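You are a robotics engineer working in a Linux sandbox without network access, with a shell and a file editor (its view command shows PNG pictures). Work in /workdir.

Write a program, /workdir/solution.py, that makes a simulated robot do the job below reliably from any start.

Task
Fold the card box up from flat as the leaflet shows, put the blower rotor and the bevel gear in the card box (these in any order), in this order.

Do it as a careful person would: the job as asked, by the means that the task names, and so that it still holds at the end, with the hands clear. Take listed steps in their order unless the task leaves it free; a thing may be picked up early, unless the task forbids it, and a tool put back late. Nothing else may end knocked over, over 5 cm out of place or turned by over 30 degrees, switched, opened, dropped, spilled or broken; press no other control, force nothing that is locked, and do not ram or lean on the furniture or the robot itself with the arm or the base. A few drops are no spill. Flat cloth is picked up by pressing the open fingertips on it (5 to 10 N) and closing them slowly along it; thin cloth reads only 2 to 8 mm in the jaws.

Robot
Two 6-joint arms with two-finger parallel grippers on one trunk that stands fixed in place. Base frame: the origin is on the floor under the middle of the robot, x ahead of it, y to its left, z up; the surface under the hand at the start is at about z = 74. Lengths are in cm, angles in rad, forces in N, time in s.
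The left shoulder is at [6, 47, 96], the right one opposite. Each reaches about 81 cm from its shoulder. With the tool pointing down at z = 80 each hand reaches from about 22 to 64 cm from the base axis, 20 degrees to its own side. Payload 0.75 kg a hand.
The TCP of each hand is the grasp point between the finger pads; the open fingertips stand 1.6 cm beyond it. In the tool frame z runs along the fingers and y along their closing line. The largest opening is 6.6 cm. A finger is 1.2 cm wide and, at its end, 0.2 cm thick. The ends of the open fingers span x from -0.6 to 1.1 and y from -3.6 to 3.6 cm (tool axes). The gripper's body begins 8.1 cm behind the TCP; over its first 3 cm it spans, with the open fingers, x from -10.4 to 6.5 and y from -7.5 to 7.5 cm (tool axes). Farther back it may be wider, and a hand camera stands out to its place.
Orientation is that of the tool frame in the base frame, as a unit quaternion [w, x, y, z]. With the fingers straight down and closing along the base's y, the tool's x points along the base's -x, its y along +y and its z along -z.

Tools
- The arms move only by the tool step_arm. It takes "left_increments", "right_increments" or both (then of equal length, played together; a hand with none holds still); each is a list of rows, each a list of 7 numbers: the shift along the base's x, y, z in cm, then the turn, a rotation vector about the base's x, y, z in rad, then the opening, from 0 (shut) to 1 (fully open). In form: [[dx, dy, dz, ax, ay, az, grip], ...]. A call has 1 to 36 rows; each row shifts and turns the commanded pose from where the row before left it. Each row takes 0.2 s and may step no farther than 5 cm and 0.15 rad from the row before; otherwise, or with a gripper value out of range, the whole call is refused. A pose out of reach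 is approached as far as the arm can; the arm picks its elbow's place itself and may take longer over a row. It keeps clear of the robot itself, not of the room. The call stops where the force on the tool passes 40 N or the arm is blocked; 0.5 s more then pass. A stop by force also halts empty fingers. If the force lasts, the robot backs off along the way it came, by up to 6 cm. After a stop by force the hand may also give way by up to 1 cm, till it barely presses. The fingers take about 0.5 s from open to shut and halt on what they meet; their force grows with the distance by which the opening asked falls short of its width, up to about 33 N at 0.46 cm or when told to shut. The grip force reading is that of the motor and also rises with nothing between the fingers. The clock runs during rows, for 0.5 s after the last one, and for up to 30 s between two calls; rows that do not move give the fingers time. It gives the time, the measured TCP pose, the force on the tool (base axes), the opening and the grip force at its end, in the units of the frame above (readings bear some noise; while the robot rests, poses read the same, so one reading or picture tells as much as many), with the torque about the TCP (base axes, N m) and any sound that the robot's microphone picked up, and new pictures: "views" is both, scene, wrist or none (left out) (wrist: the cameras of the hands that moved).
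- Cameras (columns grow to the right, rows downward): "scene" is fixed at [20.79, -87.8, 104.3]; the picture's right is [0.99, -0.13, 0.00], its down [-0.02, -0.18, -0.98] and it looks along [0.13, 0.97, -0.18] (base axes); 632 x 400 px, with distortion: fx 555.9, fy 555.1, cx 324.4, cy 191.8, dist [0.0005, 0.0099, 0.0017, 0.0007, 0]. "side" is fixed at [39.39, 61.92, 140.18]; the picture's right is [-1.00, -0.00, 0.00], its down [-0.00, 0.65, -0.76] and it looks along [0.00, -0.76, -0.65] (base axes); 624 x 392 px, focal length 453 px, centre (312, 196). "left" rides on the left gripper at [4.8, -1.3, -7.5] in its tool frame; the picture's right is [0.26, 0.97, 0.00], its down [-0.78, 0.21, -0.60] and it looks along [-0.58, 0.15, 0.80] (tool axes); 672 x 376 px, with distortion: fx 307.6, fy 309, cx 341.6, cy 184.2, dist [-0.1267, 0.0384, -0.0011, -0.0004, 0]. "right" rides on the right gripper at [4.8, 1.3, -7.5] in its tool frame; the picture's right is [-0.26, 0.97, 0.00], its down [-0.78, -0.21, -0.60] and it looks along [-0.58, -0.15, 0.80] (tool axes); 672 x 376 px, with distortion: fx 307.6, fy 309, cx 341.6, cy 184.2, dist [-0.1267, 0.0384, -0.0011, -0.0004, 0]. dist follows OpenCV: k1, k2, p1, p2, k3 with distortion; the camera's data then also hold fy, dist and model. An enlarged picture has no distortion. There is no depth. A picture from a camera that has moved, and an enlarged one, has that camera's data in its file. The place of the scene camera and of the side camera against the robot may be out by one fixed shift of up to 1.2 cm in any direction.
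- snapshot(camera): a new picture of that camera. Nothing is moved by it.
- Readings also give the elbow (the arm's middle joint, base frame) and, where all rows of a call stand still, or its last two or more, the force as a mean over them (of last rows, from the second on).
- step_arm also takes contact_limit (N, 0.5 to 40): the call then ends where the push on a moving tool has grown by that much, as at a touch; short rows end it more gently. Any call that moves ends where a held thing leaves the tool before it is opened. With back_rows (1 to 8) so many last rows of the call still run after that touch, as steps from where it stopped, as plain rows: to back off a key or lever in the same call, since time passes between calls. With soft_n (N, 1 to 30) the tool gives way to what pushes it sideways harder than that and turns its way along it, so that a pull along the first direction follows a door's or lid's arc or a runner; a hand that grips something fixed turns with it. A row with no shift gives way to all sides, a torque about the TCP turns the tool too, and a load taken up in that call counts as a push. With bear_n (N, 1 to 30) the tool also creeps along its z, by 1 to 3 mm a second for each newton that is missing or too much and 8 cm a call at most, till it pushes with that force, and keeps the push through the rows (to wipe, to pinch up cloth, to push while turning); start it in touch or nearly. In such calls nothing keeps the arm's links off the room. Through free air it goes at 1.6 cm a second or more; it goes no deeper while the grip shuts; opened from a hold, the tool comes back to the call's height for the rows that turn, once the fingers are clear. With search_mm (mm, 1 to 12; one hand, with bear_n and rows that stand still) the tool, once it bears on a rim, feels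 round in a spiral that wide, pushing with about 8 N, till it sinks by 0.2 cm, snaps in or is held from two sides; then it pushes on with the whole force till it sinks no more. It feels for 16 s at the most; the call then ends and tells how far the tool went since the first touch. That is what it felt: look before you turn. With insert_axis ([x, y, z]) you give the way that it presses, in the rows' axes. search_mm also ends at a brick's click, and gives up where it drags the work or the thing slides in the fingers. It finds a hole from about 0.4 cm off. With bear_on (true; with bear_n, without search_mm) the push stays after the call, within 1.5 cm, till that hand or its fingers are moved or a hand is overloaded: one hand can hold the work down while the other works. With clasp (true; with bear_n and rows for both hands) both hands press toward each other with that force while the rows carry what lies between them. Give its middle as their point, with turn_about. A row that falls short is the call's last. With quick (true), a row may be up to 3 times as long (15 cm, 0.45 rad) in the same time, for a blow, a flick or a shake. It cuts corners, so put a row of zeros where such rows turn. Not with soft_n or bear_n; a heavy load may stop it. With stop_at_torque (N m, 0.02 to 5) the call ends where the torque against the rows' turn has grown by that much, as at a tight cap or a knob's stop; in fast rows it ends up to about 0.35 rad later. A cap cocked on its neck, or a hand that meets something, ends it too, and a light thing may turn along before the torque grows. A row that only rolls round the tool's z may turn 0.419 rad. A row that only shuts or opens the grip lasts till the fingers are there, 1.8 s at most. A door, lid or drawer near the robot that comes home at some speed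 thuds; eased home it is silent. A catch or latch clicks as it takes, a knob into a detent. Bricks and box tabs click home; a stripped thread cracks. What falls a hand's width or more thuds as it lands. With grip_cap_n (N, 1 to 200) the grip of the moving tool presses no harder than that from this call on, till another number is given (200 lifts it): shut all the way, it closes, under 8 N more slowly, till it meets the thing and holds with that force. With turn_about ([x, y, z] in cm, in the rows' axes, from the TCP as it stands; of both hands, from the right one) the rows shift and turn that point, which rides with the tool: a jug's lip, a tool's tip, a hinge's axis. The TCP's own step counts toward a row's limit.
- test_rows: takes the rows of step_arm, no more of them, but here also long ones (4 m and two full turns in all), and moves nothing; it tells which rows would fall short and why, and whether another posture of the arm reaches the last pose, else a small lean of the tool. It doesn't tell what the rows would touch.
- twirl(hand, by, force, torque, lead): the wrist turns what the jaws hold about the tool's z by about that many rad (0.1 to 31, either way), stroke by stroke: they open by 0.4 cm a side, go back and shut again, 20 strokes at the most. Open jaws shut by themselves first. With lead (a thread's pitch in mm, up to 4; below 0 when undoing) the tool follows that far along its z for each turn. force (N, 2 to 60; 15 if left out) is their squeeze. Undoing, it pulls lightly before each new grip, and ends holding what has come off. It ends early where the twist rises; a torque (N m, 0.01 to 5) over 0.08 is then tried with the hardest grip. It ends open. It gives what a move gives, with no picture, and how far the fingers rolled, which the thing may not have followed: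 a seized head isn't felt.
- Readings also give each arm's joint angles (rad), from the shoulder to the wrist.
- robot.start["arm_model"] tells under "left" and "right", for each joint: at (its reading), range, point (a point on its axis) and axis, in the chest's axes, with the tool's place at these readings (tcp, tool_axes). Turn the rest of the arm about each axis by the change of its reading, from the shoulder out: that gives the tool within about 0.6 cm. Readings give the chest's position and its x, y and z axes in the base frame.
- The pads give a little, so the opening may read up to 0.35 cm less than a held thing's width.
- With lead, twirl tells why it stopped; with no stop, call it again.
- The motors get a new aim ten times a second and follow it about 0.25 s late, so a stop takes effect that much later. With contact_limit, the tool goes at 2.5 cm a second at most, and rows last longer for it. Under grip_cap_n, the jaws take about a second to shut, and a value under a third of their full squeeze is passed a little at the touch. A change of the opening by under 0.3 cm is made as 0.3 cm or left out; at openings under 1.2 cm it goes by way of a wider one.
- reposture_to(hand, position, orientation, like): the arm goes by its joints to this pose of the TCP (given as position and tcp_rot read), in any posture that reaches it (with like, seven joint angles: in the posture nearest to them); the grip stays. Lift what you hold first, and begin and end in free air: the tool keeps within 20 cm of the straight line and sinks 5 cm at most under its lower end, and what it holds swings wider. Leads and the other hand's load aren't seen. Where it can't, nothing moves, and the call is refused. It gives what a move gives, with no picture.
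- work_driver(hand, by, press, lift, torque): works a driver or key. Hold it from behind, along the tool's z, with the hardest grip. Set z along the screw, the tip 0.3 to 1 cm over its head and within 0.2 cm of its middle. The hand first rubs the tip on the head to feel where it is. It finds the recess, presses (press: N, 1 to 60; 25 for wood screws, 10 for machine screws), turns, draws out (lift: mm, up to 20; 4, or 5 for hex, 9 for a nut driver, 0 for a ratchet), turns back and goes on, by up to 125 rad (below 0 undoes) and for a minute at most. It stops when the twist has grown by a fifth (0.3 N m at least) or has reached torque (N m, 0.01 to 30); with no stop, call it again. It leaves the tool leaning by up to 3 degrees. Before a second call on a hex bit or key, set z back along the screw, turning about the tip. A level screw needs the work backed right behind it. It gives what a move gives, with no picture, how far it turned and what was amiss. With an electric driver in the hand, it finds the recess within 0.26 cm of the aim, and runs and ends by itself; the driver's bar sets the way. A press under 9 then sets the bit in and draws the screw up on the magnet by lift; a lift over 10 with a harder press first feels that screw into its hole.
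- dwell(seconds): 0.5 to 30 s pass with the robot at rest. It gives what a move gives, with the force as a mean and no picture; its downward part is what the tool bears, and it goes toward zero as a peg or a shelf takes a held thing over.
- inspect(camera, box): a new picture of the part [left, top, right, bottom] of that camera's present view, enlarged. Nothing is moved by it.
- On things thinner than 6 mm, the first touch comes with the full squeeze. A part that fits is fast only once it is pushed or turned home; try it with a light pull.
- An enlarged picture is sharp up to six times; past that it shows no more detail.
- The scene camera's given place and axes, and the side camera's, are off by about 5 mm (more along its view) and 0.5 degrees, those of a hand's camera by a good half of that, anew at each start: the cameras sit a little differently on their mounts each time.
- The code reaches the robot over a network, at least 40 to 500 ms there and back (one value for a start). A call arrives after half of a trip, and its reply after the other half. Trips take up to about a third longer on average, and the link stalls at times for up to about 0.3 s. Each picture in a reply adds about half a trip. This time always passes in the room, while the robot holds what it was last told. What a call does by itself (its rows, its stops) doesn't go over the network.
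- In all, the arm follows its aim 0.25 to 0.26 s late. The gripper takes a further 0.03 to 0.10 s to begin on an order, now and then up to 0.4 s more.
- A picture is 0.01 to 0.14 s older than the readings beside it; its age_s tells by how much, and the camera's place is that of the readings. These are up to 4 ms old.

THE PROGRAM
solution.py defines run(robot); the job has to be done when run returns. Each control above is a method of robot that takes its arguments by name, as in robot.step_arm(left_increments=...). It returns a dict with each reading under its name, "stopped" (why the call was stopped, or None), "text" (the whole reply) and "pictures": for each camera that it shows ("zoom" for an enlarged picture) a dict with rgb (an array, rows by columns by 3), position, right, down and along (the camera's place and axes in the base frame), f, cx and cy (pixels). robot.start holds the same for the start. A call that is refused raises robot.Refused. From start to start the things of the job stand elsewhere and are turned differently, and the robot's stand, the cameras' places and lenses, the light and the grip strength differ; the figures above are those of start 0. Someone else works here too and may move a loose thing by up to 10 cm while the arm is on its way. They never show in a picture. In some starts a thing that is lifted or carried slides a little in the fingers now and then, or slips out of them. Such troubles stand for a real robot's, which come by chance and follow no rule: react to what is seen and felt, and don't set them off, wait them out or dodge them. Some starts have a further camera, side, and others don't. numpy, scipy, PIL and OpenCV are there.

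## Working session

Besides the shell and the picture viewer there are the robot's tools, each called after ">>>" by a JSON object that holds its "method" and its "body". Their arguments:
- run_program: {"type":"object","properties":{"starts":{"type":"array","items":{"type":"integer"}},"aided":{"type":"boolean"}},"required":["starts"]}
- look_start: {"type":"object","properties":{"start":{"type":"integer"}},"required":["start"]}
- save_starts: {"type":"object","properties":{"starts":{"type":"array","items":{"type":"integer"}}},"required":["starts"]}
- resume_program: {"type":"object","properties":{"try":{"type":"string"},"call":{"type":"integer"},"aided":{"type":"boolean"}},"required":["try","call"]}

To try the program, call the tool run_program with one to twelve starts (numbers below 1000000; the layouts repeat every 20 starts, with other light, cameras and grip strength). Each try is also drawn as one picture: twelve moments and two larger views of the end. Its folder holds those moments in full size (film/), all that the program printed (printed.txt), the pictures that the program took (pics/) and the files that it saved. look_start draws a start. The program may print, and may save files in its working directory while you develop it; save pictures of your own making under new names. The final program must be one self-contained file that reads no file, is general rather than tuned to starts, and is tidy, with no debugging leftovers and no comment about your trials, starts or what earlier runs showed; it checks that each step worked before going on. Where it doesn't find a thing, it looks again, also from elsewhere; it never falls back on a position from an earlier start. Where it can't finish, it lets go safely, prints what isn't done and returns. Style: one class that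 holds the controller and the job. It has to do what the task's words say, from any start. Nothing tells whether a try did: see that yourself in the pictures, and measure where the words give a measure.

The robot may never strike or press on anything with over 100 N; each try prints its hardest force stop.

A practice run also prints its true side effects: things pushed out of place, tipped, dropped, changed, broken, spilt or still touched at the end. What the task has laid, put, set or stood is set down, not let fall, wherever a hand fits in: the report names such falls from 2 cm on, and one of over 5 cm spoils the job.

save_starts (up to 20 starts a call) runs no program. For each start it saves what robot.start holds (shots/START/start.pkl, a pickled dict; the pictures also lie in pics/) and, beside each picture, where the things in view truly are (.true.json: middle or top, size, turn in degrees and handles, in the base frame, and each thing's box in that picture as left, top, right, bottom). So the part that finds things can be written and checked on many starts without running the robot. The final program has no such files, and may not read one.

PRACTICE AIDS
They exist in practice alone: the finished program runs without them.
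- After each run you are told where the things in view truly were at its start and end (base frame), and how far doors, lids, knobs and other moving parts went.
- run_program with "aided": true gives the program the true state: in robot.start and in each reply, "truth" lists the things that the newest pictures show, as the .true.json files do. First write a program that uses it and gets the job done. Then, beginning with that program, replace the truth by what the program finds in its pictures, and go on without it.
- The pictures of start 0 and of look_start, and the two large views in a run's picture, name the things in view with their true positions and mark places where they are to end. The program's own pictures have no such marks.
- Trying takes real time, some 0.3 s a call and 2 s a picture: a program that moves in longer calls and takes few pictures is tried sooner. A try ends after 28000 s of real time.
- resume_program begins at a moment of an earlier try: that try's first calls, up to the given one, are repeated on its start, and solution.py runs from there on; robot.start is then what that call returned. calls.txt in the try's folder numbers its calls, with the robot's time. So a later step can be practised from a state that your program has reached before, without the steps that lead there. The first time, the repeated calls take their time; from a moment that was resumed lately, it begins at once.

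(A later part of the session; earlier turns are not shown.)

View /workdir/runs/119_start149/film.png

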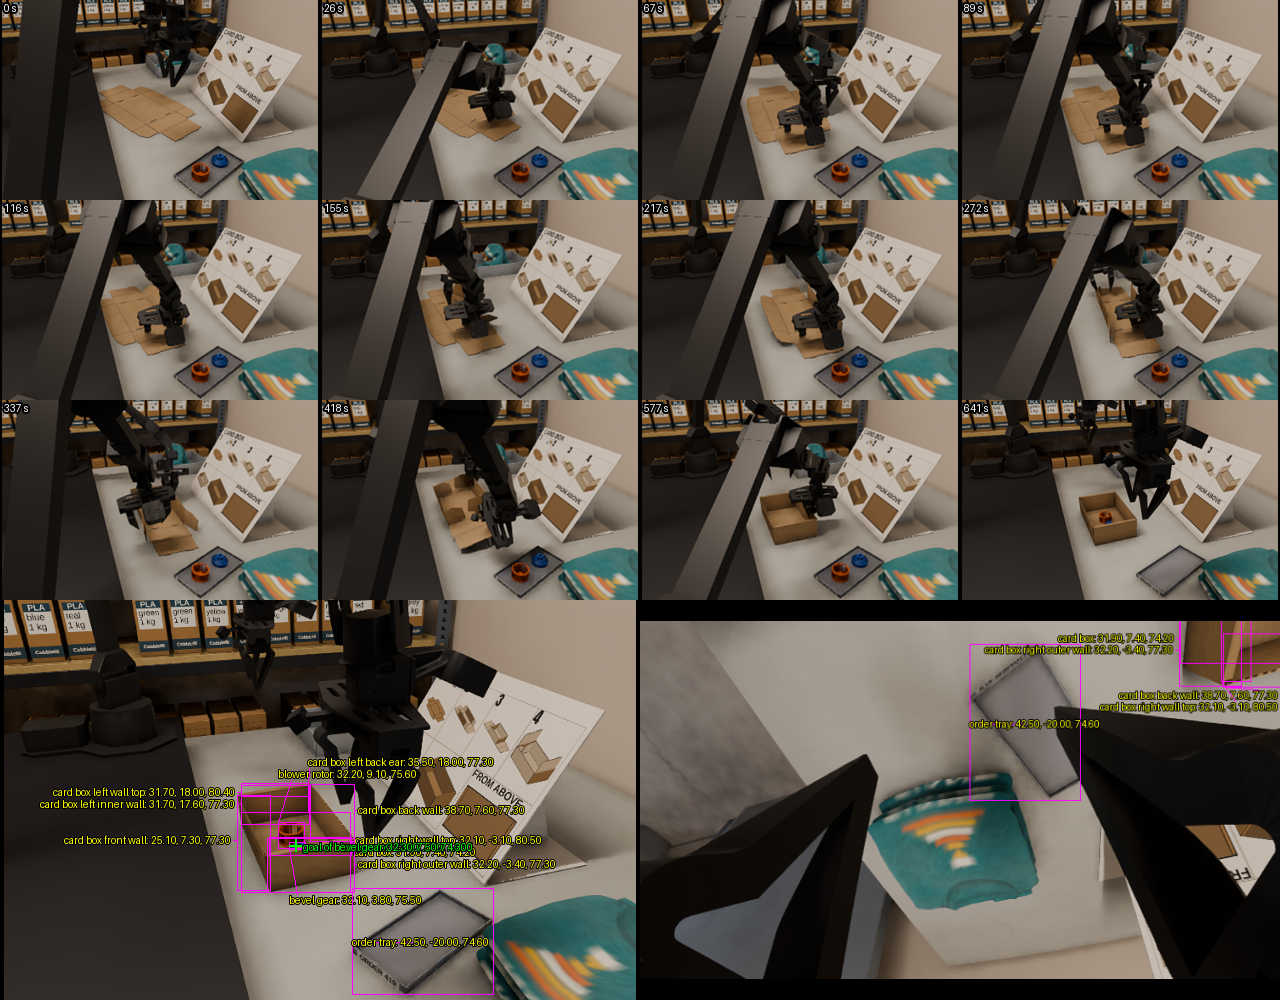

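```bash
cd /workdir && ls runs/119_start149/film | tail -4 && for s in 135 149; do echo == $s; grep -n "dwell" runs/119_start$s/calls.txt | awk '{printf "%s@%s ",$1,$2}'; echo; done; python3 - <<'E'
import glob
from PIL import Image
ims=[]
for d in sorted(glob.glob('/workdir/runs/119_start*')):
    f=sorted(glob.glob(d+'/pics/*right*.png'))[-1]
    im=Image.open(f).convert('RGB').resize((400,224)); 
    from PIL import ImageDraw
    ImageDraw.Draw(im).text((5,5),d[-3:],fill=(255,0,0)); ims.append(im)
W=Image.new('RGB',(1600,672))
for i,im in enumerate(ims): W.paste(im,((i%4)*400,(i//4)*224))
W.save('/workdir/ends119.png')
E
```

```text
08_337s.png
09_418s.png
10_577s.png
11_641s.png
== 135
77:77@121.6 147:147@217.7 179:179@271.5 191:191@300.2 217:217@354.2 231:231@385.6 240:240@398.8 258:258@428.9 317:317@525.6 
== 149
106:106@155.4 177:177@257.6 190:190@287.2 202:202@315.6 221:221@356.3 235:235@388.9 244:244@402.5 262:262@433.4 316:316@526.0 
```

View /workdir/ends119.png

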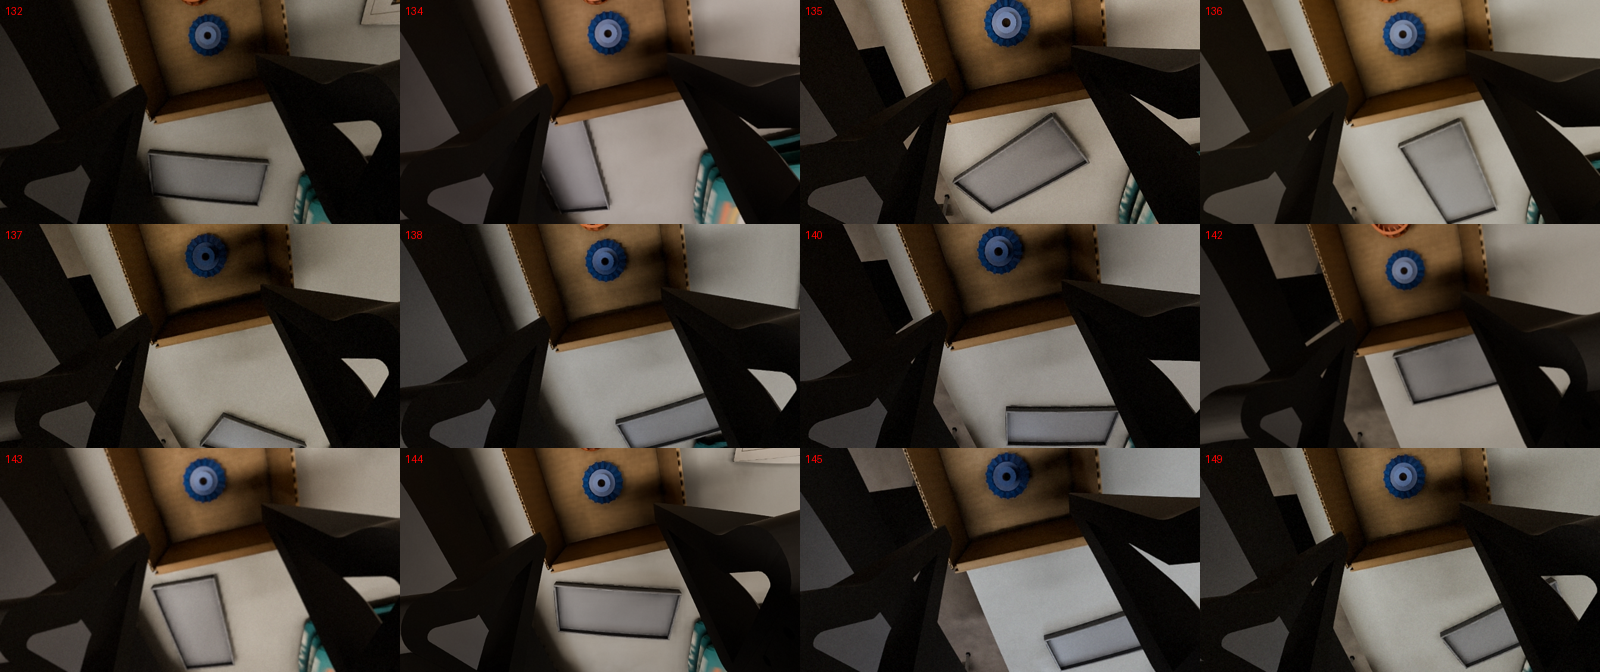

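>>> {"method": "run_program", "body": {"starts": [147,148,150,151,153,159,161,166]}}

```text
start 147: the program ran to its end; ended at 692 s after 366 calls; force stops 0; side effects: none; picture: runs/120_start147/film.png
truly, at the start (base frame, cm): card box middle [40.1, 1.0, 74.1], turned -98.0 degrees; blower rotor middle [27.1, -32.9, 75.7], turned -64.0 degrees; card box inside top [40.5, 0.9, 74.3], turned -98.0 degrees; bevel gear middle [34.3, -29.4, 75.6], turned -64.0 degrees; card box front wall middle [30.4, 2.3, 74.1], turned to 0.0 degrees (shut 90.0, open 0.0); card box right front ear middle [28.7, -11.1, 74.1], turned to 0.0 degrees (shut 90.0, open 0.0); folded teal t-shirt middle [57.2, -45.0, 79.2], turned -90.0 degrees; order tray middle [30.7, -31.2, 74.6], turned -64.0 degrees; card box left front ear middle [32.4, 15.7, 74.1], turned to 0.0 degrees (shut 90.0, open 0.0); card box right outer wall middle [38.2, -12.9, 74.1], turned to 0.0 degrees (shut 90.0, open 0.0); folded teal t-shirt middle [58.3, -45.1, 77.1], turned -89.0 degrees; card box right inner wall middle [37.2, -19.8, 74.1], turned to 0.0 degrees (shut 90.0, open 0.0); card box right wall top middle [37.7, -16.4, 74.1], turned to 0.0 degrees (shut 90.0, open 0.0); folded teal t-shirt middle [57.4, -44.8, 75.0], turned -91.0 degrees; card box left outer wall middle [42.1, 14.8, 74.1], turned to 0.0 degrees (shut 90.0, open 0.0); card box back wall middle [49.9, -0.4, 74.1], turned to 0.0 degrees (shut 90.0, open 0.0)
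truly, at the end (base frame, cm): card box middle [32.7, 6.4, 74.1], turned -90.0 degrees; blower rotor middle [32.9, 8.2, 75.6], turned -156.0 degrees; bevel gear middle [32.8, 2.5, 75.5], turned -65.0 degrees; card box left wall top middle [32.8, 16.9, 80.5], turned to 87.2 degrees (shut 90.0, open 0.0); card box left outer wall middle [32.8, 17.2, 77.3], turned to 89.5 degrees (shut 90.0, open 0.0); card box left front ear middle [29.0, 16.9, 77.3], turned to 89.6 degrees (shut 90.0, open 0.0); card box left inner wall middle [32.8, 16.5, 77.4], turned to 92.1 degrees (shut 90.0, open 0.0); card box left back ear middle [36.6, 16.9, 77.3], turned to 89.6 degrees (shut 90.0, open 0.0); order tray middle [30.3, -30.5, 74.6], turned -66.0 degrees; card box right wall top middle [32.7, -4.2, 80.5], turned to 86.7 degrees (shut 90.0, open 0.0); card box front wall middle [25.9, 6.4, 77.3], turned to 87.2 degrees (shut 90.0, open 0.0); card box back wall middle [39.5, 6.3, 77.3], turned to 87.6 degrees (shut 90.0, open 0.0); card box right outer wall middle [32.7, -4.5, 77.3], turned to 89.5 degrees (shut 90.0, open 0.0); card box right front ear middle [28.9, -4.1, 77.3], turned to 89.6 degrees (shut 90.0, open 0.0); card box right inner wall middle [32.7, -3.8, 77.4], turned to 92.7 degrees (shut 90.0, open 0.0); card box right back ear middle [36.5, -4.2, 77.3], turned to 89.6 degrees (shut 90.0, open 0.0)
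truly, parts that move: card box front wall turns from 90 (shut) to 0 (open) degrees: 0 at the start, 0 to 146.4 on the way, 87.2 at the end; card box right front ear turns from 90 (shut) to 0 (open) degrees: 0 at the start, -27.9 to 150.4 on the way, 89.6 at the end; card box left front ear turns from 90 (shut) to 0 (open) degrees: 0 at the start, -27.9 to 148.1 on the way, 89.6 at the end; card box right outer wall turns from 90 (shut) to 0 (open) degrees: 0 at the start, 0 to 90.5 on the way, 89.5 at the end; card box right inner wall turns from 90 (shut) to 0 (open) degrees: 0 at the start, 0 to 107.6 on the way, 92.7 at the end; card box right wall top turns from 90 (shut) to 0 (open) degrees: 0 at the start, 0 to 99.4 on the way, 86.7 at the end; card box left outer wall turns from 90 (shut) to 0 (open) degrees: 0 at the start, 0 to 90.5 on the way, 89.5 at the end; card box back wall turns from 90 (shut) to 0 (open) degrees: 0 at the start, 0 to 144.2 on the way, 87.6 at the end
The box is folded and both parts are in it.

start 148: the program ran to its end; ended at 756 s after 376 calls; force stops 0; side effects: none; picture: runs/120_start148/film.png
truly, at the start (base frame, cm): card box middle [28.0, 8.8, 74.1], turned -107.0 degrees; blower rotor middle [26.7, -22.7, 75.7], turned -97.0 degrees; card box inside top [28.3, 8.7, 74.3], turned -107.0 degrees; bevel gear middle [34.6, -23.7, 75.6], turned -97.0 degrees; card box back wall middle [37.4, 6.0, 74.1], turned to 0.0 degrees (shut 90.0, open 0.0); card box left back ear middle [41.1, 18.9, 74.1], turned to 0.0 degrees (shut 90.0, open 0.0); card box left outer wall middle [32.0, 22.2, 74.1], turned to 0.0 degrees (shut 90.0, open 0.0); card box front wall middle [18.6, 11.6, 74.1], turned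 to 0.0 degrees (shut 90.0, open 0.0); order tray middle [30.7, -23.2, 74.6], turned -97.0 degrees; card box left wall top middle [33.0, 25.5, 74.1], turned to 0.0 degrees (shut 90.0, open 0.0); card box right back ear middle [33.4, -6.9, 74.1], turned to 0.0 degrees (shut 90.0, open 0.0); card box right outer wall middle [23.9, -4.6, 74.1], turned to 0.0 degrees (shut 90.0, open 0.0); card box right inner wall middle [22.0, -11.3, 74.1], turned to 0.0 degrees (shut 90.0, open 0.0); card box left front ear middle [22.6, 24.5, 74.1], turned to 0.0 degrees (shut 90.0, open 0.0); card box right wall top middle [22.9, -8.0, 74.1], turned to 0.0 degrees (shut 90.0, open 0.0); card box left inner wall middle [34.0, 28.8, 74.1], turned to 0.0 degrees (shut 90.0, open 0.0)
truly, at the end (base frame, cm): card box middle [32.7, 5.5, 74.1], turned -91.0 degrees; blower rotor middle [33.3, 7.1, 75.6], turned 172.0 degrees; card box inside top [33.1, 5.5, 74.3], turned -91.0 degrees; bevel gear middle [33.1, 1.8, 75.5], turned -98.0 degrees; card box left wall top middle [32.9, 16.1, 80.5], turned to 86.9 degrees (shut 90.0, open 0.0); card box left front ear middle [29.0, 16.1, 77.3], turned to 89.6 degrees (shut 90.0, open 0.0); card box left outer wall middle [32.9, 16.4, 77.3], turned to 89.5 degrees (shut 90.0, open 0.0); card box left inner wall middle [32.9, 15.7, 77.4], turned to 92.4 degrees (shut 90.0, open 0.0); order tray middle [30.7, -23.2, 74.6], turned -97.0 degrees; card box left back ear middle [36.7, 16.0, 77.3], turned to 89.6 degrees (shut 90.0, open 0.0); card box right wall top middle [32.5, -5.0, 80.5], turned to 80.5 degrees (shut 90.0, open 0.0); card box right outer wall middle [32.5, -5.3, 77.3], turned to 89.6 degrees (shut 90.0, open 0.0); card box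 front wall middle [25.9, 5.6, 77.3], turned to 86.6 degrees (shut 90.0, open 0.0); card box right inner wall middle [32.5, -4.6, 77.5], turned to 98.8 degrees (shut 90.0, open 0.0); card box right back ear middle [36.3, -5.0, 77.3], turned to 89.6 degrees (shut 90.0, open 0.0); card box back wall middle [39.5, 5.4, 77.3], turned to 87.5 degrees (shut 90.0, open 0.0)
truly, parts that move: card box back wall turns from 90 (shut) to 0 (open) degrees: 0 at the start, 0 to 146.2 on the way, 87.5 at the end; card box left back ear turns from 90 (shut) to 0 (open) degrees: 0 at the start, -27.2 to 149.5 on the way, 89.6 at the end; card box left outer wall turns from 90 (shut) to 0 (open) degrees: 0 at the start, 0 to 90.5 on the way, 89.5 at the end; card box front wall turns from 90 (shut) to 0 (open) degrees: 0 at the start, 0 to 145.4 on the way, 86.6 at the end; card box left wall top turns from 90 (shut) to 0 (open) degrees: 0 at the start, 0 to 99.8 on the way, 86.9 at the end; card box right back ear turns from 90 (shut) to 0 (open) degrees: 0 at the start, -27.2 to 154.2 on the way, 89.6 at the end; card box right outer wall turns from 90 (shut) to 0 (open) degrees: 0 at the start, 0 to 90.4 on the way, 89.6 at the end; card box right inner wall turns from 90 (shut) to 0 (open) degrees: 0 at the start, 0 to 109 on the way, 98.8 at the end
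The box is folded and both parts are in it.

start 150: the program ran to its end; ended at 583 s after 370 calls; force stops 0; side effects: none; picture: runs/120_start150/film.png
truly, at the start (base frame, cm): card box middle [35.0, 14.2, 74.1], turned -90.0 degrees; blower rotor middle [31.6, -16.5, 75.7], turned -112.0 degrees; card box inside top [35.4, 14.2, 74.3], turned -90.0 degrees; bevel gear middle [39.0, -19.6, 75.6], turned -112.0 degrees; order tray middle [35.3, -18.0, 74.6], turned -112.0 degrees; card box right inner wall middle [35.0, -6.7, 74.1], turned to 0.0 degrees (shut 90.0, open 0.0); card box right wall top middle [35.0, -3.3, 74.1], turned to 0.0 degrees (shut 90.0, open 0.0); card box right outer wall middle [35.0, 0.2, 74.1], turned to 0.0 degrees (shut 90.0, open 0.0); card box right back ear middle [44.7, 0.7, 74.1], turned to 0.0 degrees (shut 90.0, open 0.0); card box front wall middle [25.2, 14.2, 74.1], turned to 0.0 degrees (shut 90.0, open 0.0); card box right front ear middle [25.3, 0.7, 74.1], turned to 0.0 degrees (shut 90.0, open 0.0); folded teal t-shirt middle [57.2, -35.0, 79.2], turned -90.0 degrees; card box back wall middle [44.9, 14.2, 74.1], turned to 0.0 degrees (shut 90.0, open 0.0); card box left outer wall middle [35.1, 28.2, 74.1], turned to 0.0 degrees (shut 90.0, open 0.0); folded teal t-shirt middle [58.3, -35.1, 77.1], turned -89.0 degrees; card box left front ear middle [25.4, 27.7, 74.1], turned to 0.0 degrees (shut 90.0, open 0.0)
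truly, at the end (base frame, cm): card box middle [32.9, 6.2, 74.1], turned -92.0 degrees; blower rotor middle [33.1, 7.7, 75.6], turned -111.0 degrees; card box inside top [33.3, 6.2, 74.3], turned -92.0 degrees; bevel gear middle [32.8, 2.4, 75.5], turned -112.0 degrees; card box left wall top middle [33.2, 16.8, 80.5], turned to 86.2 degrees (shut 90.0, open 0.0); card box left front ear middle [29.4, 16.9, 77.3], turned to 89.6 degrees (shut 90.0, open 0.0); card box left outer wall middle [33.3, 17.1, 77.3], turned to 89.5 degrees (shut 90.0, open 0.0); card box left inner wall middle [33.2, 16.4, 77.4], turned to 93.1 degrees (shut 90.0, open 0.0); card box left back ear middle [37.0, 16.6, 77.3], turned to 89.6 degrees (shut 90.0, open 0.0); order tray middle [34.5, -17.9, 74.6], turned -113.0 degrees; card box right wall top middle [32.6, -4.3, 80.5], turned to 86.9 degrees (shut 90.0, open 0.0); card box front wall middle [26.1, 6.4, 77.3], turned to 87.2 degrees (shut 90.0, open 0.0); card box right outer wall middle [32.6, -4.6, 77.3], turned to 89.5 degrees (shut 90.0, open 0.0); card box back wall middle [39.7, 6.0, 77.3], turned to 87.5 degrees (shut 90.0, open 0.0); card box right front ear middle [28.8, -4.2, 77.3], turned to 89.6 degrees (shut 90.0, open 0.0); card box right inner wall middle [32.6, -3.9, 77.4], turned to 92.5 degrees (shut 90.0, open 0.0)
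truly, parts that move: card box right inner wall turns from 90 (shut) to 0 (open) degrees: 0 at the start, 0 to 108.4 on the way, 92.5 at the end; card box right wall top turns from 90 (shut) to 0 (open) degrees: 0 at the start, 0 to 98.4 on the way, 86.9 at the end; card box right outer wall turns from 90 (shut) to 0 (open) degrees: 0 at the start, 0 to 90.5 on the way, 89.5 at the end; card box right back ear turns from 90 (shut) to 0 (open) degrees: 0 at the start, -25.9 to 160.7 on the way, 89.6 at the end; card box front wall turns from 90 (shut) to 0 (open) degrees: 0 at the start, 0 to 146.6 on the way, 87.2 at the end; card box right front ear turns from 90 (shut) to 0 (open) degrees: 0 at the start, -27.9 to 154.1 on the way, 89.6 at the end; card box back wall turns from 90 (shut) to 0 (open) degrees: 0 at the start, 0 to 145.7 on the way, 87.5 at the end; card box left outer wall turns from 90 (shut) to 0 (open) degrees: 0 at the start, 0 to 90.4 on the way, 89.5 at the end
The box is folded and both parts are in it.

start 151: the program ran to its end; ended at 647 s after 376 calls; force stops 0; side effects: none; picture: runs/120_start151/film.png
truly, at the start (base frame, cm): card box middle [40.7, 1.0, 74.1], turned -102.0 degrees; blower rotor middle [32.9, -31.3, 75.7], turned -168.0 degrees; card box inside top [41.1, 1.0, 74.3], turned -102.0 degrees; bevel gear middle [34.6, -39.1, 75.6], turned -168.0 degrees; card box front wall middle [31.1, 3.1, 74.1], turned to 0.0 degrees (shut 90.0, open 0.0); card box left front ear middle [34.1, 16.3, 74.1], turned to 0.0 degrees (shut 90.0, open 0.0); order tray middle [33.8, -35.2, 74.6], turned -168.0 degrees; card box right front ear middle [28.4, -10.1, 74.1], turned to 0.0 degrees (shut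 90.0, open 0.0); folded teal t-shirt middle [57.2, -45.0, 79.2], turned -90.0 degrees; card box left outer wall middle [43.7, 14.7, 74.1], turned to 0.0 degrees (shut 90.0, open 0.0); folded teal t-shirt middle [58.3, -45.1, 77.1], turned -89.0 degrees; card box right outer wall middle [37.8, -12.6, 74.1], turned to 0.0 degrees (shut 90.0, open 0.0); card box left wall top middle [44.4, 18.1, 74.1], turned to 0.0 degrees (shut 90.0, open 0.0); folded teal t-shirt middle [57.4, -44.8, 75.0], turned -91.0 degrees; card box right wall top middle [37.0, -16.1, 74.1], turned to 0.0 degrees (shut 90.0, open 0.0); card box right inner wall middle [36.3, -19.4, 74.1], turned to 0.0 degrees (shut 90.0, open 0.0)
truly, at the end (base frame, cm): card box middle [32.3, 6.4, 74.1], turned -89.0 degrees; blower rotor middle [32.6, 8.2, 75.6], turned -166.0 degrees; card box inside top [32.7, 6.4, 74.3], turned -89.0 degrees; bevel gear middle [32.3, 2.6, 75.5], turned -167.0 degrees; card box left wall top middle [32.1, 16.9, 80.5], turned to 86.1 degrees (shut 90.0, open 0.0); card box left outer wall middle [32.1, 17.3, 77.3], turned to 89.5 degrees (shut 90.0, open 0.0); card box left front ear middle [28.2, 16.8, 77.3], turned to 89.6 degrees (shut 90.0, open 0.0); card box left inner wall middle [32.1, 16.5, 77.4], turned to 93.2 degrees (shut 90.0, open 0.0); card box left back ear middle [35.9, 17.0, 77.3], turned to 89.6 degrees (shut 90.0, open 0.0); order tray middle [34.2, -35.2, 74.6], turned -169.0 degrees; card box right wall top middle [32.4, -4.1, 80.5], turned to 87.4 degrees (shut 90.0, open 0.0); card box front wall middle [25.4, 6.3, 77.3], turned to 86.8 degrees (shut 90.0, open 0.0); card box right outer wall middle [32.4, -4.4, 77.3], turned to 89.5 degrees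 (shut 90.0, open 0.0); card box right front ear middle [28.6, -4.2, 77.3], turned to 89.6 degrees (shut 90.0, open 0.0); card box back wall middle [39.0, 6.5, 77.3], turned to 87.7 degrees (shut 90.0, open 0.0); card box right inner wall middle [32.4, -3.7, 77.4], turned to 91.9 degrees (shut 90.0, open 0.0)
truly, parts that move: card box front wall turns from 90 (shut) to 0 (open) degrees: 0 at the start, 0 to 147.4 on the way, 86.8 at the end; card box left front ear turns from 90 (shut) to 0 (open) degrees: 0 at the start, -29.8 to 143.9 on the way, 89.6 at the end; card box right front ear turns from 90 (shut) to 0 (open) degrees: 0 at the start, -29.8 to 144.2 on the way, 89.6 at the end; card box left outer wall turns from 90 (shut) to 0 (open) degrees: 0 at the start, -0.1 to 90.5 on the way, 89.5 at the end; card box right outer wall turns from 90 (shut) to 0 (open) degrees: 0 at the start, -0.1 to 90.5 on the way, 89.5 at the end; card box left wall top turns from 90 (shut) to 0 (open) degrees: 0 at the start, 0 to 99 on the way, 86.1 at the end; card box right wall top turns from 90 (shut) to 0 (open) degrees: 0 at the start, 0 to 98.4 on the way, 87.4 at the end; card box right inner wall turns from 90 (shut) to 0 (open) degrees: 0 at the start, 0 to 109.6 on the way, 91.9 at the end
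The box is folded and both parts are in it.

start 153: the program ran to its end; ended at 657 s after 400 calls; force stops 1, the hardest at 40 N; side effects: none; picture: runs/120_start153/film.png
truly, at the start (base frame, cm): card box middle [35.3, 26.6, 74.1], turned -66.0 degrees; blower rotor middle [22.0, -6.6, 75.7], turned -100.0 degrees; card box inside top [35.6, 26.8, 74.3], turned -66.0 degrees; bevel gear middle [29.9, -7.9, 75.6], turned -100.0 degrees; order tray middle [25.9, -7.3, 74.6], turned -100.0 degrees; card box right front ear middle [31.9, 10.4, 74.1], turned to 0.0 degrees (shut 90.0, open 0.0); card box right inner wall middle [43.8, 7.5, 74.1], turned to 0.0 degrees (shut 90.0, open 0.0); card box right wall top middle [42.4, 10.7, 74.1], turned to 0.0 degrees (shut 90.0, open 0.0); card box right outer wall middle [41.0, 13.9, 74.1], turned to 0.0 degrees (shut 90.0, open 0.0); card box front wall middle [26.3, 22.6, 74.1], turned to 0.0 degrees (shut 90.0, open 0.0); card box left outer wall middle [29.5, 39.4, 74.1], turned to 0.0 degrees (shut 90.0, open 0.0); card box left wall top middle [28.1, 42.6, 74.1], turned to 0.0 degrees (shut 90.0, open 0.0); card box left back ear middle [38.6, 42.9, 74.1], turned to 0.0 degrees (shut 90.0, open 0.0); card box left inner wall middle [26.7, 45.7, 74.1], turned to 0.0 degrees (shut 90.0, open 0.0); card box left front ear middle [20.9, 35.0, 74.1], turned to 0.0 degrees (shut 90.0, open 0.0); card box back wall middle [44.2, 30.6, 74.1], turned to 0.0 degrees (shut 90.0, open 0.0)
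truly, at the end (base frame, cm): card box middle [33.6, 9.1, 74.1], turned -89.0 degrees; blower rotor middle [34.1, 10.7, 75.6], turned 171.0 degrees; card box inside top [34.0, 9.1, 74.3], turned -89.0 degrees; bevel gear middle [33.8, 5.2, 75.5], turned 171.0 degrees; card box left wall top middle [33.4, 19.7, 80.5], turned to 87.0 degrees (shut 90.0, open 0.0); card box left front ear middle [29.6, 19.6, 77.3], turned to 89.6 degrees (shut 90.0, open 0.0); card box left outer wall middle [33.4, 20.0, 77.3], turned to 89.5 degrees (shut 90.0, open 0.0); card box left inner wall middle [33.4, 19.3, 77.4], turned to 92.4 degrees (shut 90.0, open 0.0); card box left back ear middle [37.2, 19.7, 77.3], turned to 89.6 degrees (shut 90.0, open 0.0); card box front wall middle [26.8, 9.0, 77.3], turned to 87.4 degrees (shut 90.0, open 0.0); card box back wall middle [40.4, 9.3, 77.3], turned to 87.7 degrees (shut 90.0, open 0.0); folded teal t-shirt middle [52.2, -25.0, 79.2], turned -90.0 degrees; card box right wall top middle [33.8, -1.4, 80.5], turned to 88.1 degrees (shut 90.0, open 0.0); order tray middle [26.1, -7.3, 74.6], turned -100.0 degrees; folded teal t-shirt middle [53.3, -25.1, 77.1], turned -89.0 degrees; folded teal t-shirt middle [52.5, -24.8, 75.0], turned -91.0 degrees
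truly, parts that move: card box right front ear turns from 90 (shut) to 0 (open) degrees: 0 at the start, -27.9 to 153.3 on the way, 89.6 at the end; card box right inner wall turns from 90 (shut) to 0 (open) degrees: 0 at the start, 0 to 108.3 on the way, 91.3 at the end; card box right wall top turns from 90 (shut) to 0 (open) degrees: 0 at the start, 0 to 99.9 on the way, 88.1 at the end; card box right outer wall turns from 90 (shut) to 0 (open) degrees: 0 at the start, 0 to 90.5 on the way, 89.5 at the end; card box front wall turns from 90 (shut) to 0 (open) degrees: 0 at the start, 0 to 146.8 on the way, 87.4 at the end; card box left outer wall turns from 90 (shut) to 0 (open) degrees: 0 at the start, 0 to 90.5 on the way, 89.5 at the end; card box left wall top turns from 90 (shut) to 0 (open) degrees: 0 at the start, 0 to 99.1 on the way, 87 at the end; card box left back ear turns from 90 (shut) to 0 (open) degrees: 0 at the start, -18 to 146.4 on the way, 89.6 at the end
The box is folded and both parts are in it.

start 159: the program ran to its end; ended at 600 s after 358 calls; force stops 0; side effects: none; picture: runs/120_start159/film.png
truly, at the start (base frame, cm): card box middle [37.6, 17.2, 74.1], turned -67.0 degrees; blower rotor middle [35.7, -15.0, 75.7], turned -92.0 degrees; card box inside top [38.0, 17.4, 74.3], turned -67.0 degrees; bevel gear middle [43.7, -15.3, 75.6], turned -92.0 degrees; card box front wall middle [28.6, 13.4, 74.1], turned to 0.0 degrees (shut 90.0, open 0.0); card box right front ear middle [33.9, 1.0, 74.1], turned to 0.0 degrees (shut 90.0, open 0.0); card box left front ear middle [23.4, 25.9, 74.1], turned to 0.0 degrees (shut 90.0, open 0.0); card box left outer wall middle [32.1, 30.1, 74.1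], turned to 0.0 degrees (shut 90.0, open 0.0); card box back wall middle [46.6, 21.0, 74.1], turned to 0.0 degrees (shut 90.0, open 0.0); card box right outer wall middle [43.0, 4.3, 74.1], turned to 0.0 degrees (shut 90.0, open 0.0); order tray middle [39.7, -15.2, 74.6], turned -92.0 degrees; card box left wall top middle [30.8, 33.3, 74.1], turned to 0.0 degrees (shut 90.0, open 0.0); card box right wall top middle [44.4, 1.1, 74.1], turned to 0.0 degrees (shut 90.0, open 0.0); card box right inner wall middle [45.7, -2.1, 74.1], turned to 0.0 degrees (shut 90.0, open 0.0); card box left back ear middle [41.3, 33.4, 74.1], turned to 0.0 degrees (shut 90.0, open 0.0); card box left inner wall middle [29.5, 36.5, 74.1], turned to 0.0 degrees (shut 90.0, open 0.0)
truly, at the end (base frame, cm): card box middle [32.2, 6.9, 74.1], turned -90.0 degrees; blower rotor middle [32.3, 8.7, 75.6], turned -93.0 degrees; card box inside top [32.6, 6.9, 74.3], turned -90.0 degrees; bevel gear middle [32.4, 3.3, 75.5], turned -90.0 degrees; card box left wall top middle [32.3, 17.4, 80.4], turned to 93.7 degrees (shut 90.0, open 0.0); card box left outer wall middle [32.3, 17.8, 77.3], turned to 89.6 degrees (shut 90.0, open 0.0); card box left front ear middle [28.5, 17.5, 77.3], turned to 89.6 degrees (shut 90.0, open 0.0); card box left inner wall middle [32.3, 17.1, 77.3], turned to 85.6 degrees (shut 90.0, open 0.0); card box left back ear middle [36.1, 17.4, 77.3], turned to 89.6 degrees (shut 90.0, open 0.0); card box right wall top middle [32.2, -3.6, 80.5], turned to 86.9 degrees (shut 90.0, open 0.0); order tray middle [40.7, -14.8, 74.6], turned -92.0 degrees; card box front wall middle [25.4, 7.0, 77.3], turned to 86.9 degrees (shut 90.0, open 0.0); card box back wall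 middle [39.0, 6.9, 77.3], turned to 88.1 degrees (shut 90.0, open 0.0); card box right outer wall middle [32.1, -3.9, 77.3], turned to 89.5 degrees (shut 90.0, open 0.0); card box right front ear middle [28.3, -3.6, 77.3], turned to 89.6 degrees (shut 90.0, open 0.0); card box right inner wall middle [32.2, -3.2, 77.4], turned to 92.4 degrees (shut 90.0, open 0.0)
truly, parts that move: card box front wall turns from 90 (shut) to 0 (open) degrees: 0 at the start, 0 to 146.8 on the way, 86.9 at the end; card box right front ear turns from 90 (shut) to 0 (open) degrees: 0 at the start, -27.9 to 145.7 on the way, 89.6 at the end; card box left front ear turns from 90 (shut) to 0 (open) degrees: 0 at the start, -27.9 to 150.8 on the way, 89.6 at the end; card box left outer wall turns from 90 (shut) to 0 (open) degrees: 0 at the start, 0 to 90.4 on the way, 89.6 at the end; card box back wall turns from 90 (shut) to 0 (open) degrees: 0 at the start, 0 to 145.4 on the way, 88.1 at the end; card box right outer wall turns from 90 (shut) to 0 (open) degrees: 0 at the start, 0 to 90.5 on the way, 89.5 at the end; card box left wall top turns from 90 (shut) to 0 (open) degrees: 0 at the start, 0 to 98.7 on the way, 93.7 at the end; card box right wall top turns from 90 (shut) to 0 (open) degrees: 0 at the start, 0 to 99.4 on the way, 86.9 at the end
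The box is folded and both parts are in it.

start 161: the program ran to its end; ended at 775 s after 408 calls; force stops 0; side effects: none; picture: runs/120_start161/film.png
truly, at the start (base frame, cm): card box middle [38.7, 23.0, 74.1], turned -101.0 degrees; blower rotor middle [25.9, -7.7, 75.7], turned -149.0 degrees; card box inside top [39.1, 22.9, 74.3], turned -101.0 degrees; bevel gear middle [30.0, -14.5, 75.6], turned -149.0 degrees; card box left outer wall middle [41.4, 36.7, 74.1], turned to 0.0 degrees (shut 90.0, open 0.0); card box left back ear middle [50.8, 34.4, 74.1], turned to 0.0 degrees (shut 90.0, open 0.0); card box back wall middle [48.4, 21.1, 74.1], turned to 0.0 degrees (shut 90.0, open 0.0); order tray middle [28.0, -11.1, 74.6], turned -149.0 degrees; card box left wall top middle [42.1, 40.1, 74.1], turned to 0.0 degrees (shut 90.0, open 0.0); card box left front ear middle [31.8, 38.0, 74.1], turned to 0.0 degrees (shut 90.0, open 0.0); card box left inner wall middle [42.7, 43.5, 74.1], turned to 0.0 degrees (shut 90.0, open 0.0); card box front wall middle [29.1, 24.8, 74.1], turned to 0.0 degrees (shut 90.0, open 0.0); card box right inner wall middle [34.8, 2.4, 74.1], turned to 0.0 degrees (shut 90.0, open 0.0); box leaflet middle [65.3, 14.6, 87.3], turned -97.0 degrees; card box right wall top middle [35.4, 5.8, 74.1], turned to 0.0 degrees (shut 90.0, open 0.0); card box right outer wall middle [36.1, 9.2, 74.1], turned to 0.0 degrees (shut 90.0, open 0.0)
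truly, at the end (base frame, cm): card box middle [31.8, 11.8, 74.1], turned -88.0 degrees; blower rotor middle [32.5, 14.9, 75.6], turned 120.0 degrees; card box inside top [32.2, 11.8, 74.3], turned -88.0 degrees; bevel gear middle [32.3, 10.6, 75.5], turned -137.0 degrees; card box left wall top middle [31.5, 22.4, 80.5], turned to 87.3 degrees (shut 90.0, open 0.0); card box left outer wall middle [31.5, 22.7, 77.3], turned to 89.5 degrees (shut 90.0, open 0.0); card box left front ear middle [27.7, 22.2, 77.3], turned to 89.6 degrees (shut 90.0, open 0.0); card box left inner wall middle [31.5, 22.0, 77.4], turned to 92.0 degrees (shut 90.0, open 0.0); card box left back ear middle [35.3, 22.4, 77.3], turned to 89.6 degrees (shut 90.0, open 0.0); card box front wall middle [25.0, 11.6, 77.3], turned to 87.0 degrees (shut 90.0, open 0.0); card box back wall middle [38.6, 12.0, 77.3], turned to 88.2 degrees (shut 90.0, open 0.0); order tray middle [28.1, -11.3, 74.6], turned -148.0 degrees; folded teal t-shirt middle [52.2, -25.0, 79.2], turned -90.0 degrees; card box right wall top middle [32.1, 1.3, 80.5], turned to 87.0 degrees (shut 90.0, open 0.0); folded teal t-shirt middle [53.3, -25.1, 77.1], turned -89.0 degrees; card box right inner wall middle [32.1, 1.7, 77.4], turned to 92.3 degrees (shut 90.0, open 0.0)
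truly, parts that move: card box left outer wall turns from 90 (shut) to 0 (open) degrees: 0 at the start, 0 to 90.5 on the way, 89.5 at the end; card box left back ear turns from 90 (shut) to 0 (open) degrees: 0 at the start, -11.9 to 140 on the way, 89.6 at the end; card box back wall turns from 90 (shut) to 0 (open) degrees: 0 at the start, 0 to 140.6 on the way, 88.2 at the end; card box left wall top turns from 90 (shut) to 0 (open) degrees: 0 at the start, 0 to 99.9 on the way, 87.3 at the end; card box left front ear turns from 90 (shut) to 0 (open) degrees: 0 at the start, -27.9 to 139.9 on the way, 89.6 at the end; card box left inner wall turns from 90 (shut) to 0 (open) degrees: 0 at the start, 0 to 106.9 on the way, 92 at the end; card box front wall turns from 90 (shut) to 0 (open) degrees: 0 at the start, 0 to 146.9 on the way, 87 at the end; card box right inner wall turns from 90 (shut) to 0 (open) degrees: 0 at the start, 0 to 100.5 on the way, 92.3 at the end
The box is folded and both parts are in it.

start 166: the program ran to its end; ended at 586 s after 368 calls; force stops 0; side effects: none; picture: runs/120_start166/film.png
truly, at the start (base frame, cm): card box middle [42.0, 9.5, 74.1], turned -93.0 degrees; blower rotor middle [34.2, -25.7, 75.7], turned -148.0 degrees; card box inside top [42.4, 9.5, 74.3], turned -93.0 degrees; bevel gear middle [38.4, -32.5, 75.6], turned -148.0 degrees; order tray middle [36.3, -29.1, 74.6], turned -148.0 degrees; folded teal t-shirt middle [62.2, -40.0, 79.2], turned -90.0 degrees; folded teal t-shirt middle [63.3, -40.1, 77.1], turned -89.0 degrees; card box right inner wall middle [40.8, -11.4, 74.1], turned to 0.0 degrees (shut 90.0, open 0.0); folded teal t-shirt middle [62.4, -39.8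, 75.0], turned -91.0 degrees; card box right wall top middle [41.0, -7.9, 74.1], turned to 0.0 degrees (shut 90.0, open 0.0); card box front wall middle [32.2, 10.1, 74.1], turned to 0.0 degrees (shut 90.0, open 0.0); card box right front ear middle [31.5, -3.4, 74.1], turned to 0.0 degrees (shut 90.0, open 0.0); card box right outer wall middle [41.2, -4.5, 74.1], turned to 0.0 degrees (shut 90.0, open 0.0); card box right back ear middle [50.9, -4.5, 74.1], turned to 0.0 degrees (shut 90.0, open 0.0); card box left front ear middle [33.1, 23.5, 74.1], turned to 0.0 degrees (shut 90.0, open 0.0); card box left outer wall middle [42.8, 23.5, 74.1], turned to 0.0 degrees (shut 90.0, open 0.0)
truly, at the end (base frame, cm): card box middle [32.9, 7.4, 74.1], turned -87.0 degrees; blower rotor middle [33.2, 8.8, 75.6], turned -144.0 degrees; bevel gear middle [33.3, 3.8, 75.5], turned -141.0 degrees; card box left wall top middle [32.4, 17.9, 80.5], turned to 89.8 degrees (shut 90.0, open 0.0); card box left outer wall middle [32.4, 18.2, 77.3], turned to 89.5 degrees (shut 90.0, open 0.0); card box left front ear middle [28.5, 17.7, 77.4], turned to 89.5 degrees (shut 90.0, open 0.0); card box left inner wall middle [32.4, 17.5, 77.4], turned to 89.5 degrees (shut 90.0, open 0.0); card box left back ear middle [36.1, 18.1, 77.2], turned to 89.6 degrees (shut 90.0, open 0.0); order tray middle [36.5, -29.2, 74.6], turned -148.0 degrees; card box right wall top middle [33.4, -3.1, 80.5], turned to 87.1 degrees (shut 90.0, open 0.0); card box front wall middle [26.1, 7.1, 77.3], turned to 86.1 degrees (shut 90.0, open 0.0); card box back wall middle [39.6, 7.7, 77.3], turned to 88.5 degrees (shut 90.0, open 0.0); card box right front ear middle [29.6, -3.3, 77.4], turned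 to 89.5 degrees (shut 90.0, open 0.0); card box right outer wall middle [33.4, -3.5, 77.3], turned to 89.5 degrees (shut 90.0, open 0.0); card box right inner wall middle [33.4, -2.7, 77.4], turned to 92.2 degrees (shut 90.0, open 0.0); card box right back ear middle [37.2, -2.9, 77.2], turned to 89.6 degrees (shut 90.0, open 0.0)
truly, parts that move: card box right inner wall turns from 90 (shut) to 0 (open) degrees: 0 at the start, 0 to 110 on the way, 92.2 at the end; card box right wall top turns from 90 (shut) to 0 (open) degrees: 0 at the start, 0 to 99 on the way, 87.1 at the end; card box front wall turns from 90 (shut) to 0 (open) degrees: 0 at the start, 0 to 147.4 on the way, 86.1 at the end; card box right front ear turns from 90 (shut) to 0 (open) degrees: 0 at the start, -29.6 to 137.4 on the way, 89.5 at the end; card box right outer wall turns from 90 (shut) to 0 (open) degrees: 0 at the start, 0 to 90.6 on the way, 89.5 at the end; card box right back ear turns from 90 (shut) to 0 (open) degrees: 0 at the start, -21.1 to 158.4 on the way, 89.6 at the end; card box left front ear turns from 90 (shut) to 0 (open) degrees: 0 at the start, -29.6 to 148.5 on the way, 89.5 at the end; card box left outer wall turns from 90 (shut) to 0 (open) degrees: 0 at the start, 0 to 90.5 on the way, 89.5 at the end
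The box is folded and both parts are in it.
```

```bash
cd /workdir && cat probe.py; awk 'NR>=236 && NR<=300' runs/120_start148/calls.txt | awk '{printf "%s:%s:%s ",$1,$2,substr($4,1,2)}'; echo; ls runs/120_start148/pics | tail -32 | tr '\n' ' '; echo; awk 'NR>=330' runs/120_start161/calls.txt | awk '{printf "%s:%s:%s ",$1,$2,substr($4,1,2)}'; echo;  ls runs/120_start161/pics | tail -22 | tr '\n' ' '
```

```text
import numpy as np, cv2
NAMES=['front wall','back wall','right front ear','left front ear','right back ear','left back ear','right outer wall','right wall top','right inner wall']
def run(robot):
    print([l for l in robot.start["text"].splitlines() if l.startswith(("heard","stop"))], robot.start.get("stopped"))
    for h in ("left","right"): print(h, np.round(robot.start[h+"_position"],1), np.round(robot.start[h+"_ft_force"]), robot.start[h+"_opening"])
    T={}; ims=[]
    for cam in ("scene","side"):
        try: s=robot.snapshot(camera=cam)
        except Exception as e: continue
        T.update({t["name"].replace("card box ",""):t for t in s.get("truth") or []})
        c=s["pictures"][cam]; p=np.array(T["card box"]["centre"])+[0,-9,4]
        d=p-c['position']; z=d@c['along']; u=c['cx']+c['f']*(d@c['right'])/z; v=c['cy']+c['f']*(d@c['down'])/z
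        H,W=c['rgb'].shape[:2]; h=min(c['f']*9/z,H/2-1); w=h*W/H; u=np.clip(u,w,W-w); v=np.clip(v,h,H-h)
        q=robot.inspect(camera=cam,box=[int(u-w),int(v-h),int(u+w),int(v+h)]); ims.append(cv2.resize(q['pictures']['zoom']['rgb'],(632,400)))
    for cam in ("left","right"):
        s=robot.snapshot(camera=cam); T.update({t["name"].replace("card box ",""):t for t in s.get("truth") or []})
        ims.append(cv2.resize(s["pictures"][cam]["rgb"],(632,400)))
    while len(ims)<4: ims.append(0*ims[0])
    im=np.vstack([np.hstack(ims[:2]),np.hstack(ims[2:])])
    cv2.imwrite("a.jpg",np.clip(255*(im[:,:,::-1]/255.)**.6,0,255).astype(np.uint8))
    print({n:T[n].get("now") for n in NAMES if n in T}, T["card box"]["centre"], T["card box"]["yaw"], T["card box"]["tilt"])
236:474.1:st 237:476.5:st 238:482.5:dw 239:485.5:st 240:486.9:st 241:491.4:st 242:491.9:sn 243:493.8:st 244:495.6:st 245:496.1:sn 246:501.1:st 247:501.6:sn 248:504.4:st 249:507.9:st 250:510.1:st 251:511.7:st 252:513.4:st 253:515.1:st 254:517.5:st 255:519.0:st 256:521.0:st 257:523.4:st 258:525.1:st 259:527.1:st 260:529.1:st 261:531.7:st 262:533.2:st 263:535.2:st 264:537.2:st 265:539.8:st 266:541.1:st 267:543.3:st 268:545.3:st 269:547.9:st 270:550.1:st 271:554.7:st 272:555.1:sn 273:557.5:st 274:558.8:st 275:560.0:st 276:561.8:st 277:563.0:st 278:564.1:st 279:565.3:st 280:566.5:st 281:567.6:st 282:570.4:st 283:572.2:st 284:575.6:st 285:577.8:st 286:578.2:sn 287:580.4:st 288:582.0:st 289:584.0:st 290:585.3:st 291:588.3:st 292:588.8:sn 293:593.8:st 294:594.2:sn 295:596.0:st 296:597.8:st 297:599.4:st 298:601.1:st 299:603.7:st 300:605.5:st 
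331_right.json 331_right.png 337_left.json 337_left.png 339_left.json 339_left.png 346_left.json 346_left.png 354_left.json 354_left.png 357_left.json 357_left.png 359_left.json 359_left.png 371_left.json 371_left.png 386_right.json 386_right.png 388_right.json 388_right.png 396_right.json 396_right.png 403_right.json 403_right.png 405_right.json 405_right.png 407_right.json 407_right.png 417_right.json 417_right.png 424_right.json 424_right.png 
330:623.3:st 331:625.8:st 332:627.5:st 333:628.0:sn 334:630.3:st 335:632.6:st 336:638.6:dw 337:641.5:st 338:642.9:st 339:647.5:st 340:647.9:sn 341:649.7:st 342:651.5:st 343:651.9:sn 344:656.8:st 345:657.3:sn 346:660.2:st 347:663.9:st 348:666.1:st 349:667.6:st 350:669.2:st 351:671.0:st 352:673.4:st 353:675.9:st 354:678.0:st 355:682.5:st 356:683.0:sn 357:685.0:st 358:686.1:st 359:687.3:st 360:688.4:st 361:690.2:st 362:691.3:st 363:692.6:st 364:693.7:st 365:694.9:st 366:697.6:st 367:700.1:st 368:701.8:st 369:707.0:st 370:707.4:sn 371:709.7:st 372:710.1:sn 373:711.6:st 374:712.7:st 375:714.2:st 376:715.4:st 377:718.3:st 378:719.8:st 379:724.7:st 380:725.1:sn 381:727.5:st 382:729.6:st 383:731.4:st 384:733.1:st 385:735.4:st 386:735.8:sn 387:739.4:st 388:739.8:sn 389:742.1:st 390:742.6:sn 391:744.1:st 392:745.4:st 393:746.7:st 394:747.8:st 395:749.3:st 396:750.6:st 397:753.5:st 398:755.0:st 399:758.2:st 400:758.6:sn 401:760.6:st 402:762.9:st 403:764.4:st 404:766.1:st 405:768.5:st 406:769.0:sn 407:771.2:st 408:775.2:st 
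390_left.json 390_left.png 392_left.json 392_left.png 404_left.json 404_left.png 418_right.json 418_right.png 421_right.json 421_right.png 429_right.json 429_right.png 435_right.json 435_right.png 437_right.json 437_right.png 439_right.json 439_right.png 450_right.json 450_right.png 456_right.json 456_right.png 
```

```bash
cd /workdir && cp probe.py solution.py
```

```text
(no output)
```

>>> {"method": "resume_program", "body": {"try": "120_start148", "call": 281, "aided": true}}

```text
start 148: the program ran to its end; ended at 572 s after 6 calls; force stops 0; side effects: om box back is still touched; om box right roll is still touched; picture: runs/121_start148/film.png
truly, at the start (base frame, cm): card box middle [28.0, 8.8, 74.1], turned -107.0 degrees; blower rotor middle [26.7, -22.7, 75.7], turned -97.0 degrees; card box inside top [28.3, 8.7, 74.3], turned -107.0 degrees; bevel gear middle [34.6, -23.7, 75.6], turned -97.0 degrees; card box back wall middle [37.4, 6.0, 74.1], turned to 0.0 degrees (shut 90.0, open 0.0); card box left back ear middle [41.1, 18.9, 74.1], turned to 0.0 degrees (shut 90.0, open 0.0); card box left outer wall middle [32.0, 22.2, 74.1], turned to 0.0 degrees (shut 90.0, open 0.0); card box front wall middle [18.6, 11.6, 74.1], turned to 0.0 degrees (shut 90.0, open 0.0); order tray middle [30.7, -23.2, 74.6], turned -97.0 degrees; card box left wall top middle [33.0, 25.5, 74.1], turned to 0.0 degrees (shut 90.0, open 0.0); card box right back ear middle [33.4, -6.9, 74.1], turned to 0.0 degrees (shut 90.0, open 0.0); card box right outer wall middle [23.9, -4.6, 74.1], turned to 0.0 degrees (shut 90.0, open 0.0); card box right inner wall middle [22.0, -11.3, 74.1], turned to 0.0 degrees (shut 90.0, open 0.0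); card box left front ear middle [22.6, 24.5, 74.1], turned to 0.0 degrees (shut 90.0, open 0.0); card box right wall top middle [22.9, -8.0, 74.1], turned to 0.0 degrees (shut 90.0, open 0.0); card box left inner wall middle [34.0, 28.8, 74.1], turned to 0.0 degrees (shut 90.0, open 0.0)
truly, at the end (base frame, cm): card box middle [31.8, 10.2, 74.1], turned -90.0 degrees; blower rotor middle [26.7, -22.7, 75.7], turned -97.0 degrees; card box inside top [32.2, 10.2, 74.3], turned -90.0 degrees; bevel gear middle [34.6, -23.7, 75.6], turned -97.0 degrees; card box right wall top middle [31.8, -0.2, 80.5], turned to 80.4 degrees (shut 90.0, open 0.0); card box back wall middle [38.6, 10.2, 77.3], turned to 88.2 degrees (shut 90.0, open 0.0); card box right outer wall middle [31.8, -0.6, 77.3], turned to 90.5 degrees (shut 90.0, open 0.0); card box right inner wall middle [31.8, 0.1, 77.4], turned to 98.8 degrees (shut 90.0, open 0.0); card box right front ear middle [27.9, -0.2, 77.3], turned to 90.9 degrees (shut 90.0, open 0.0); card box right back ear middle [35.5, -0.3, 77.3], turned to 90.9 degrees (shut 90.0, open 0.0); card box left back ear middle [35.7, 20.8, 77.3], turned to 88.7 degrees (shut 90.0, open 0.0); card box left front ear middle [28.1, 21.0, 77.3], turned to 85.7 degrees (shut 90.0, open 0.0); card box left outer wall middle [31.9, 24.2, 74.2], turned to 0.6 degrees (shut 90.0, open 0.0); card box front wall middle [25.0, 10.3, 77.3], turned to 86.6 degrees (shut 90.0, open 0.0); card box left wall top middle [32.0, 27.7, 74.2], turned to 0.0 degrees (shut 90.0, open 0.0); card box left inner wall middle [32.0, 31.1, 74.2], turned to -0.0 degrees (shut 90.0, open 0.0)
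truly, parts that move: card box back wall turns from 90 (shut) to 0 (open) degrees: 0 at the start, 0 to 146.2 on the way, 88.2 at the end; card box left back ear turns from 90 (shut) to 0 (open) degrees: 0 at the start, -27.2 to 149.5 on the way, 88.7 at the end; card box left outer wall turns from 90 (shut) to 0 (open) degrees: 0 at the start, 0 to 0.6 on the way, 0.6 at the end; card box front wall turns from 90 (shut) to 0 (open) degrees: 0 at the start, 0 to 145.4 on the way, 86.6 at the end; card box left wall top turns from 90 (shut) to 0 (open) degrees: 0 at the start, 0 to 0.1 on the way, 0 at the end; card box right back ear turns from 90 (shut) to 0 (open) degrees: 0 at the start, -27.2 to 154.2 on the way, 90.9 at the end; card box right outer wall turns from 90 (shut) to 0 (open) degrees: 0 at the start, 0 to 90.5 on the way, 90.5 at the end; card box right inner wall turns from 90 (shut) to 0 (open) degrees: 0 at the start, 0 to 109 on the way, 98.8 at the end
[] None
left [38.5 13.7 78.9] [0. 0. 6.] 0.18
right [31.4 -0.9 82. ] [ -2. -10.  25.] 0.0
{'front wall': 86.6, 'back wall': 88.2, 'right front ear': 90.9, 'left front ear': 85.7, 'right back ear': 90.9, 'left back ear': 88.7, 'right outer wall': 90.5, 'right wall top': 80.4, 'right inner wall': 98.8} [31.8, 10.2, 74.1] -90.0 0
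```

```bash
cd /workdir && cp final_119.bak solution.py; ls runs | tail -1
```

```text
121_start148
```

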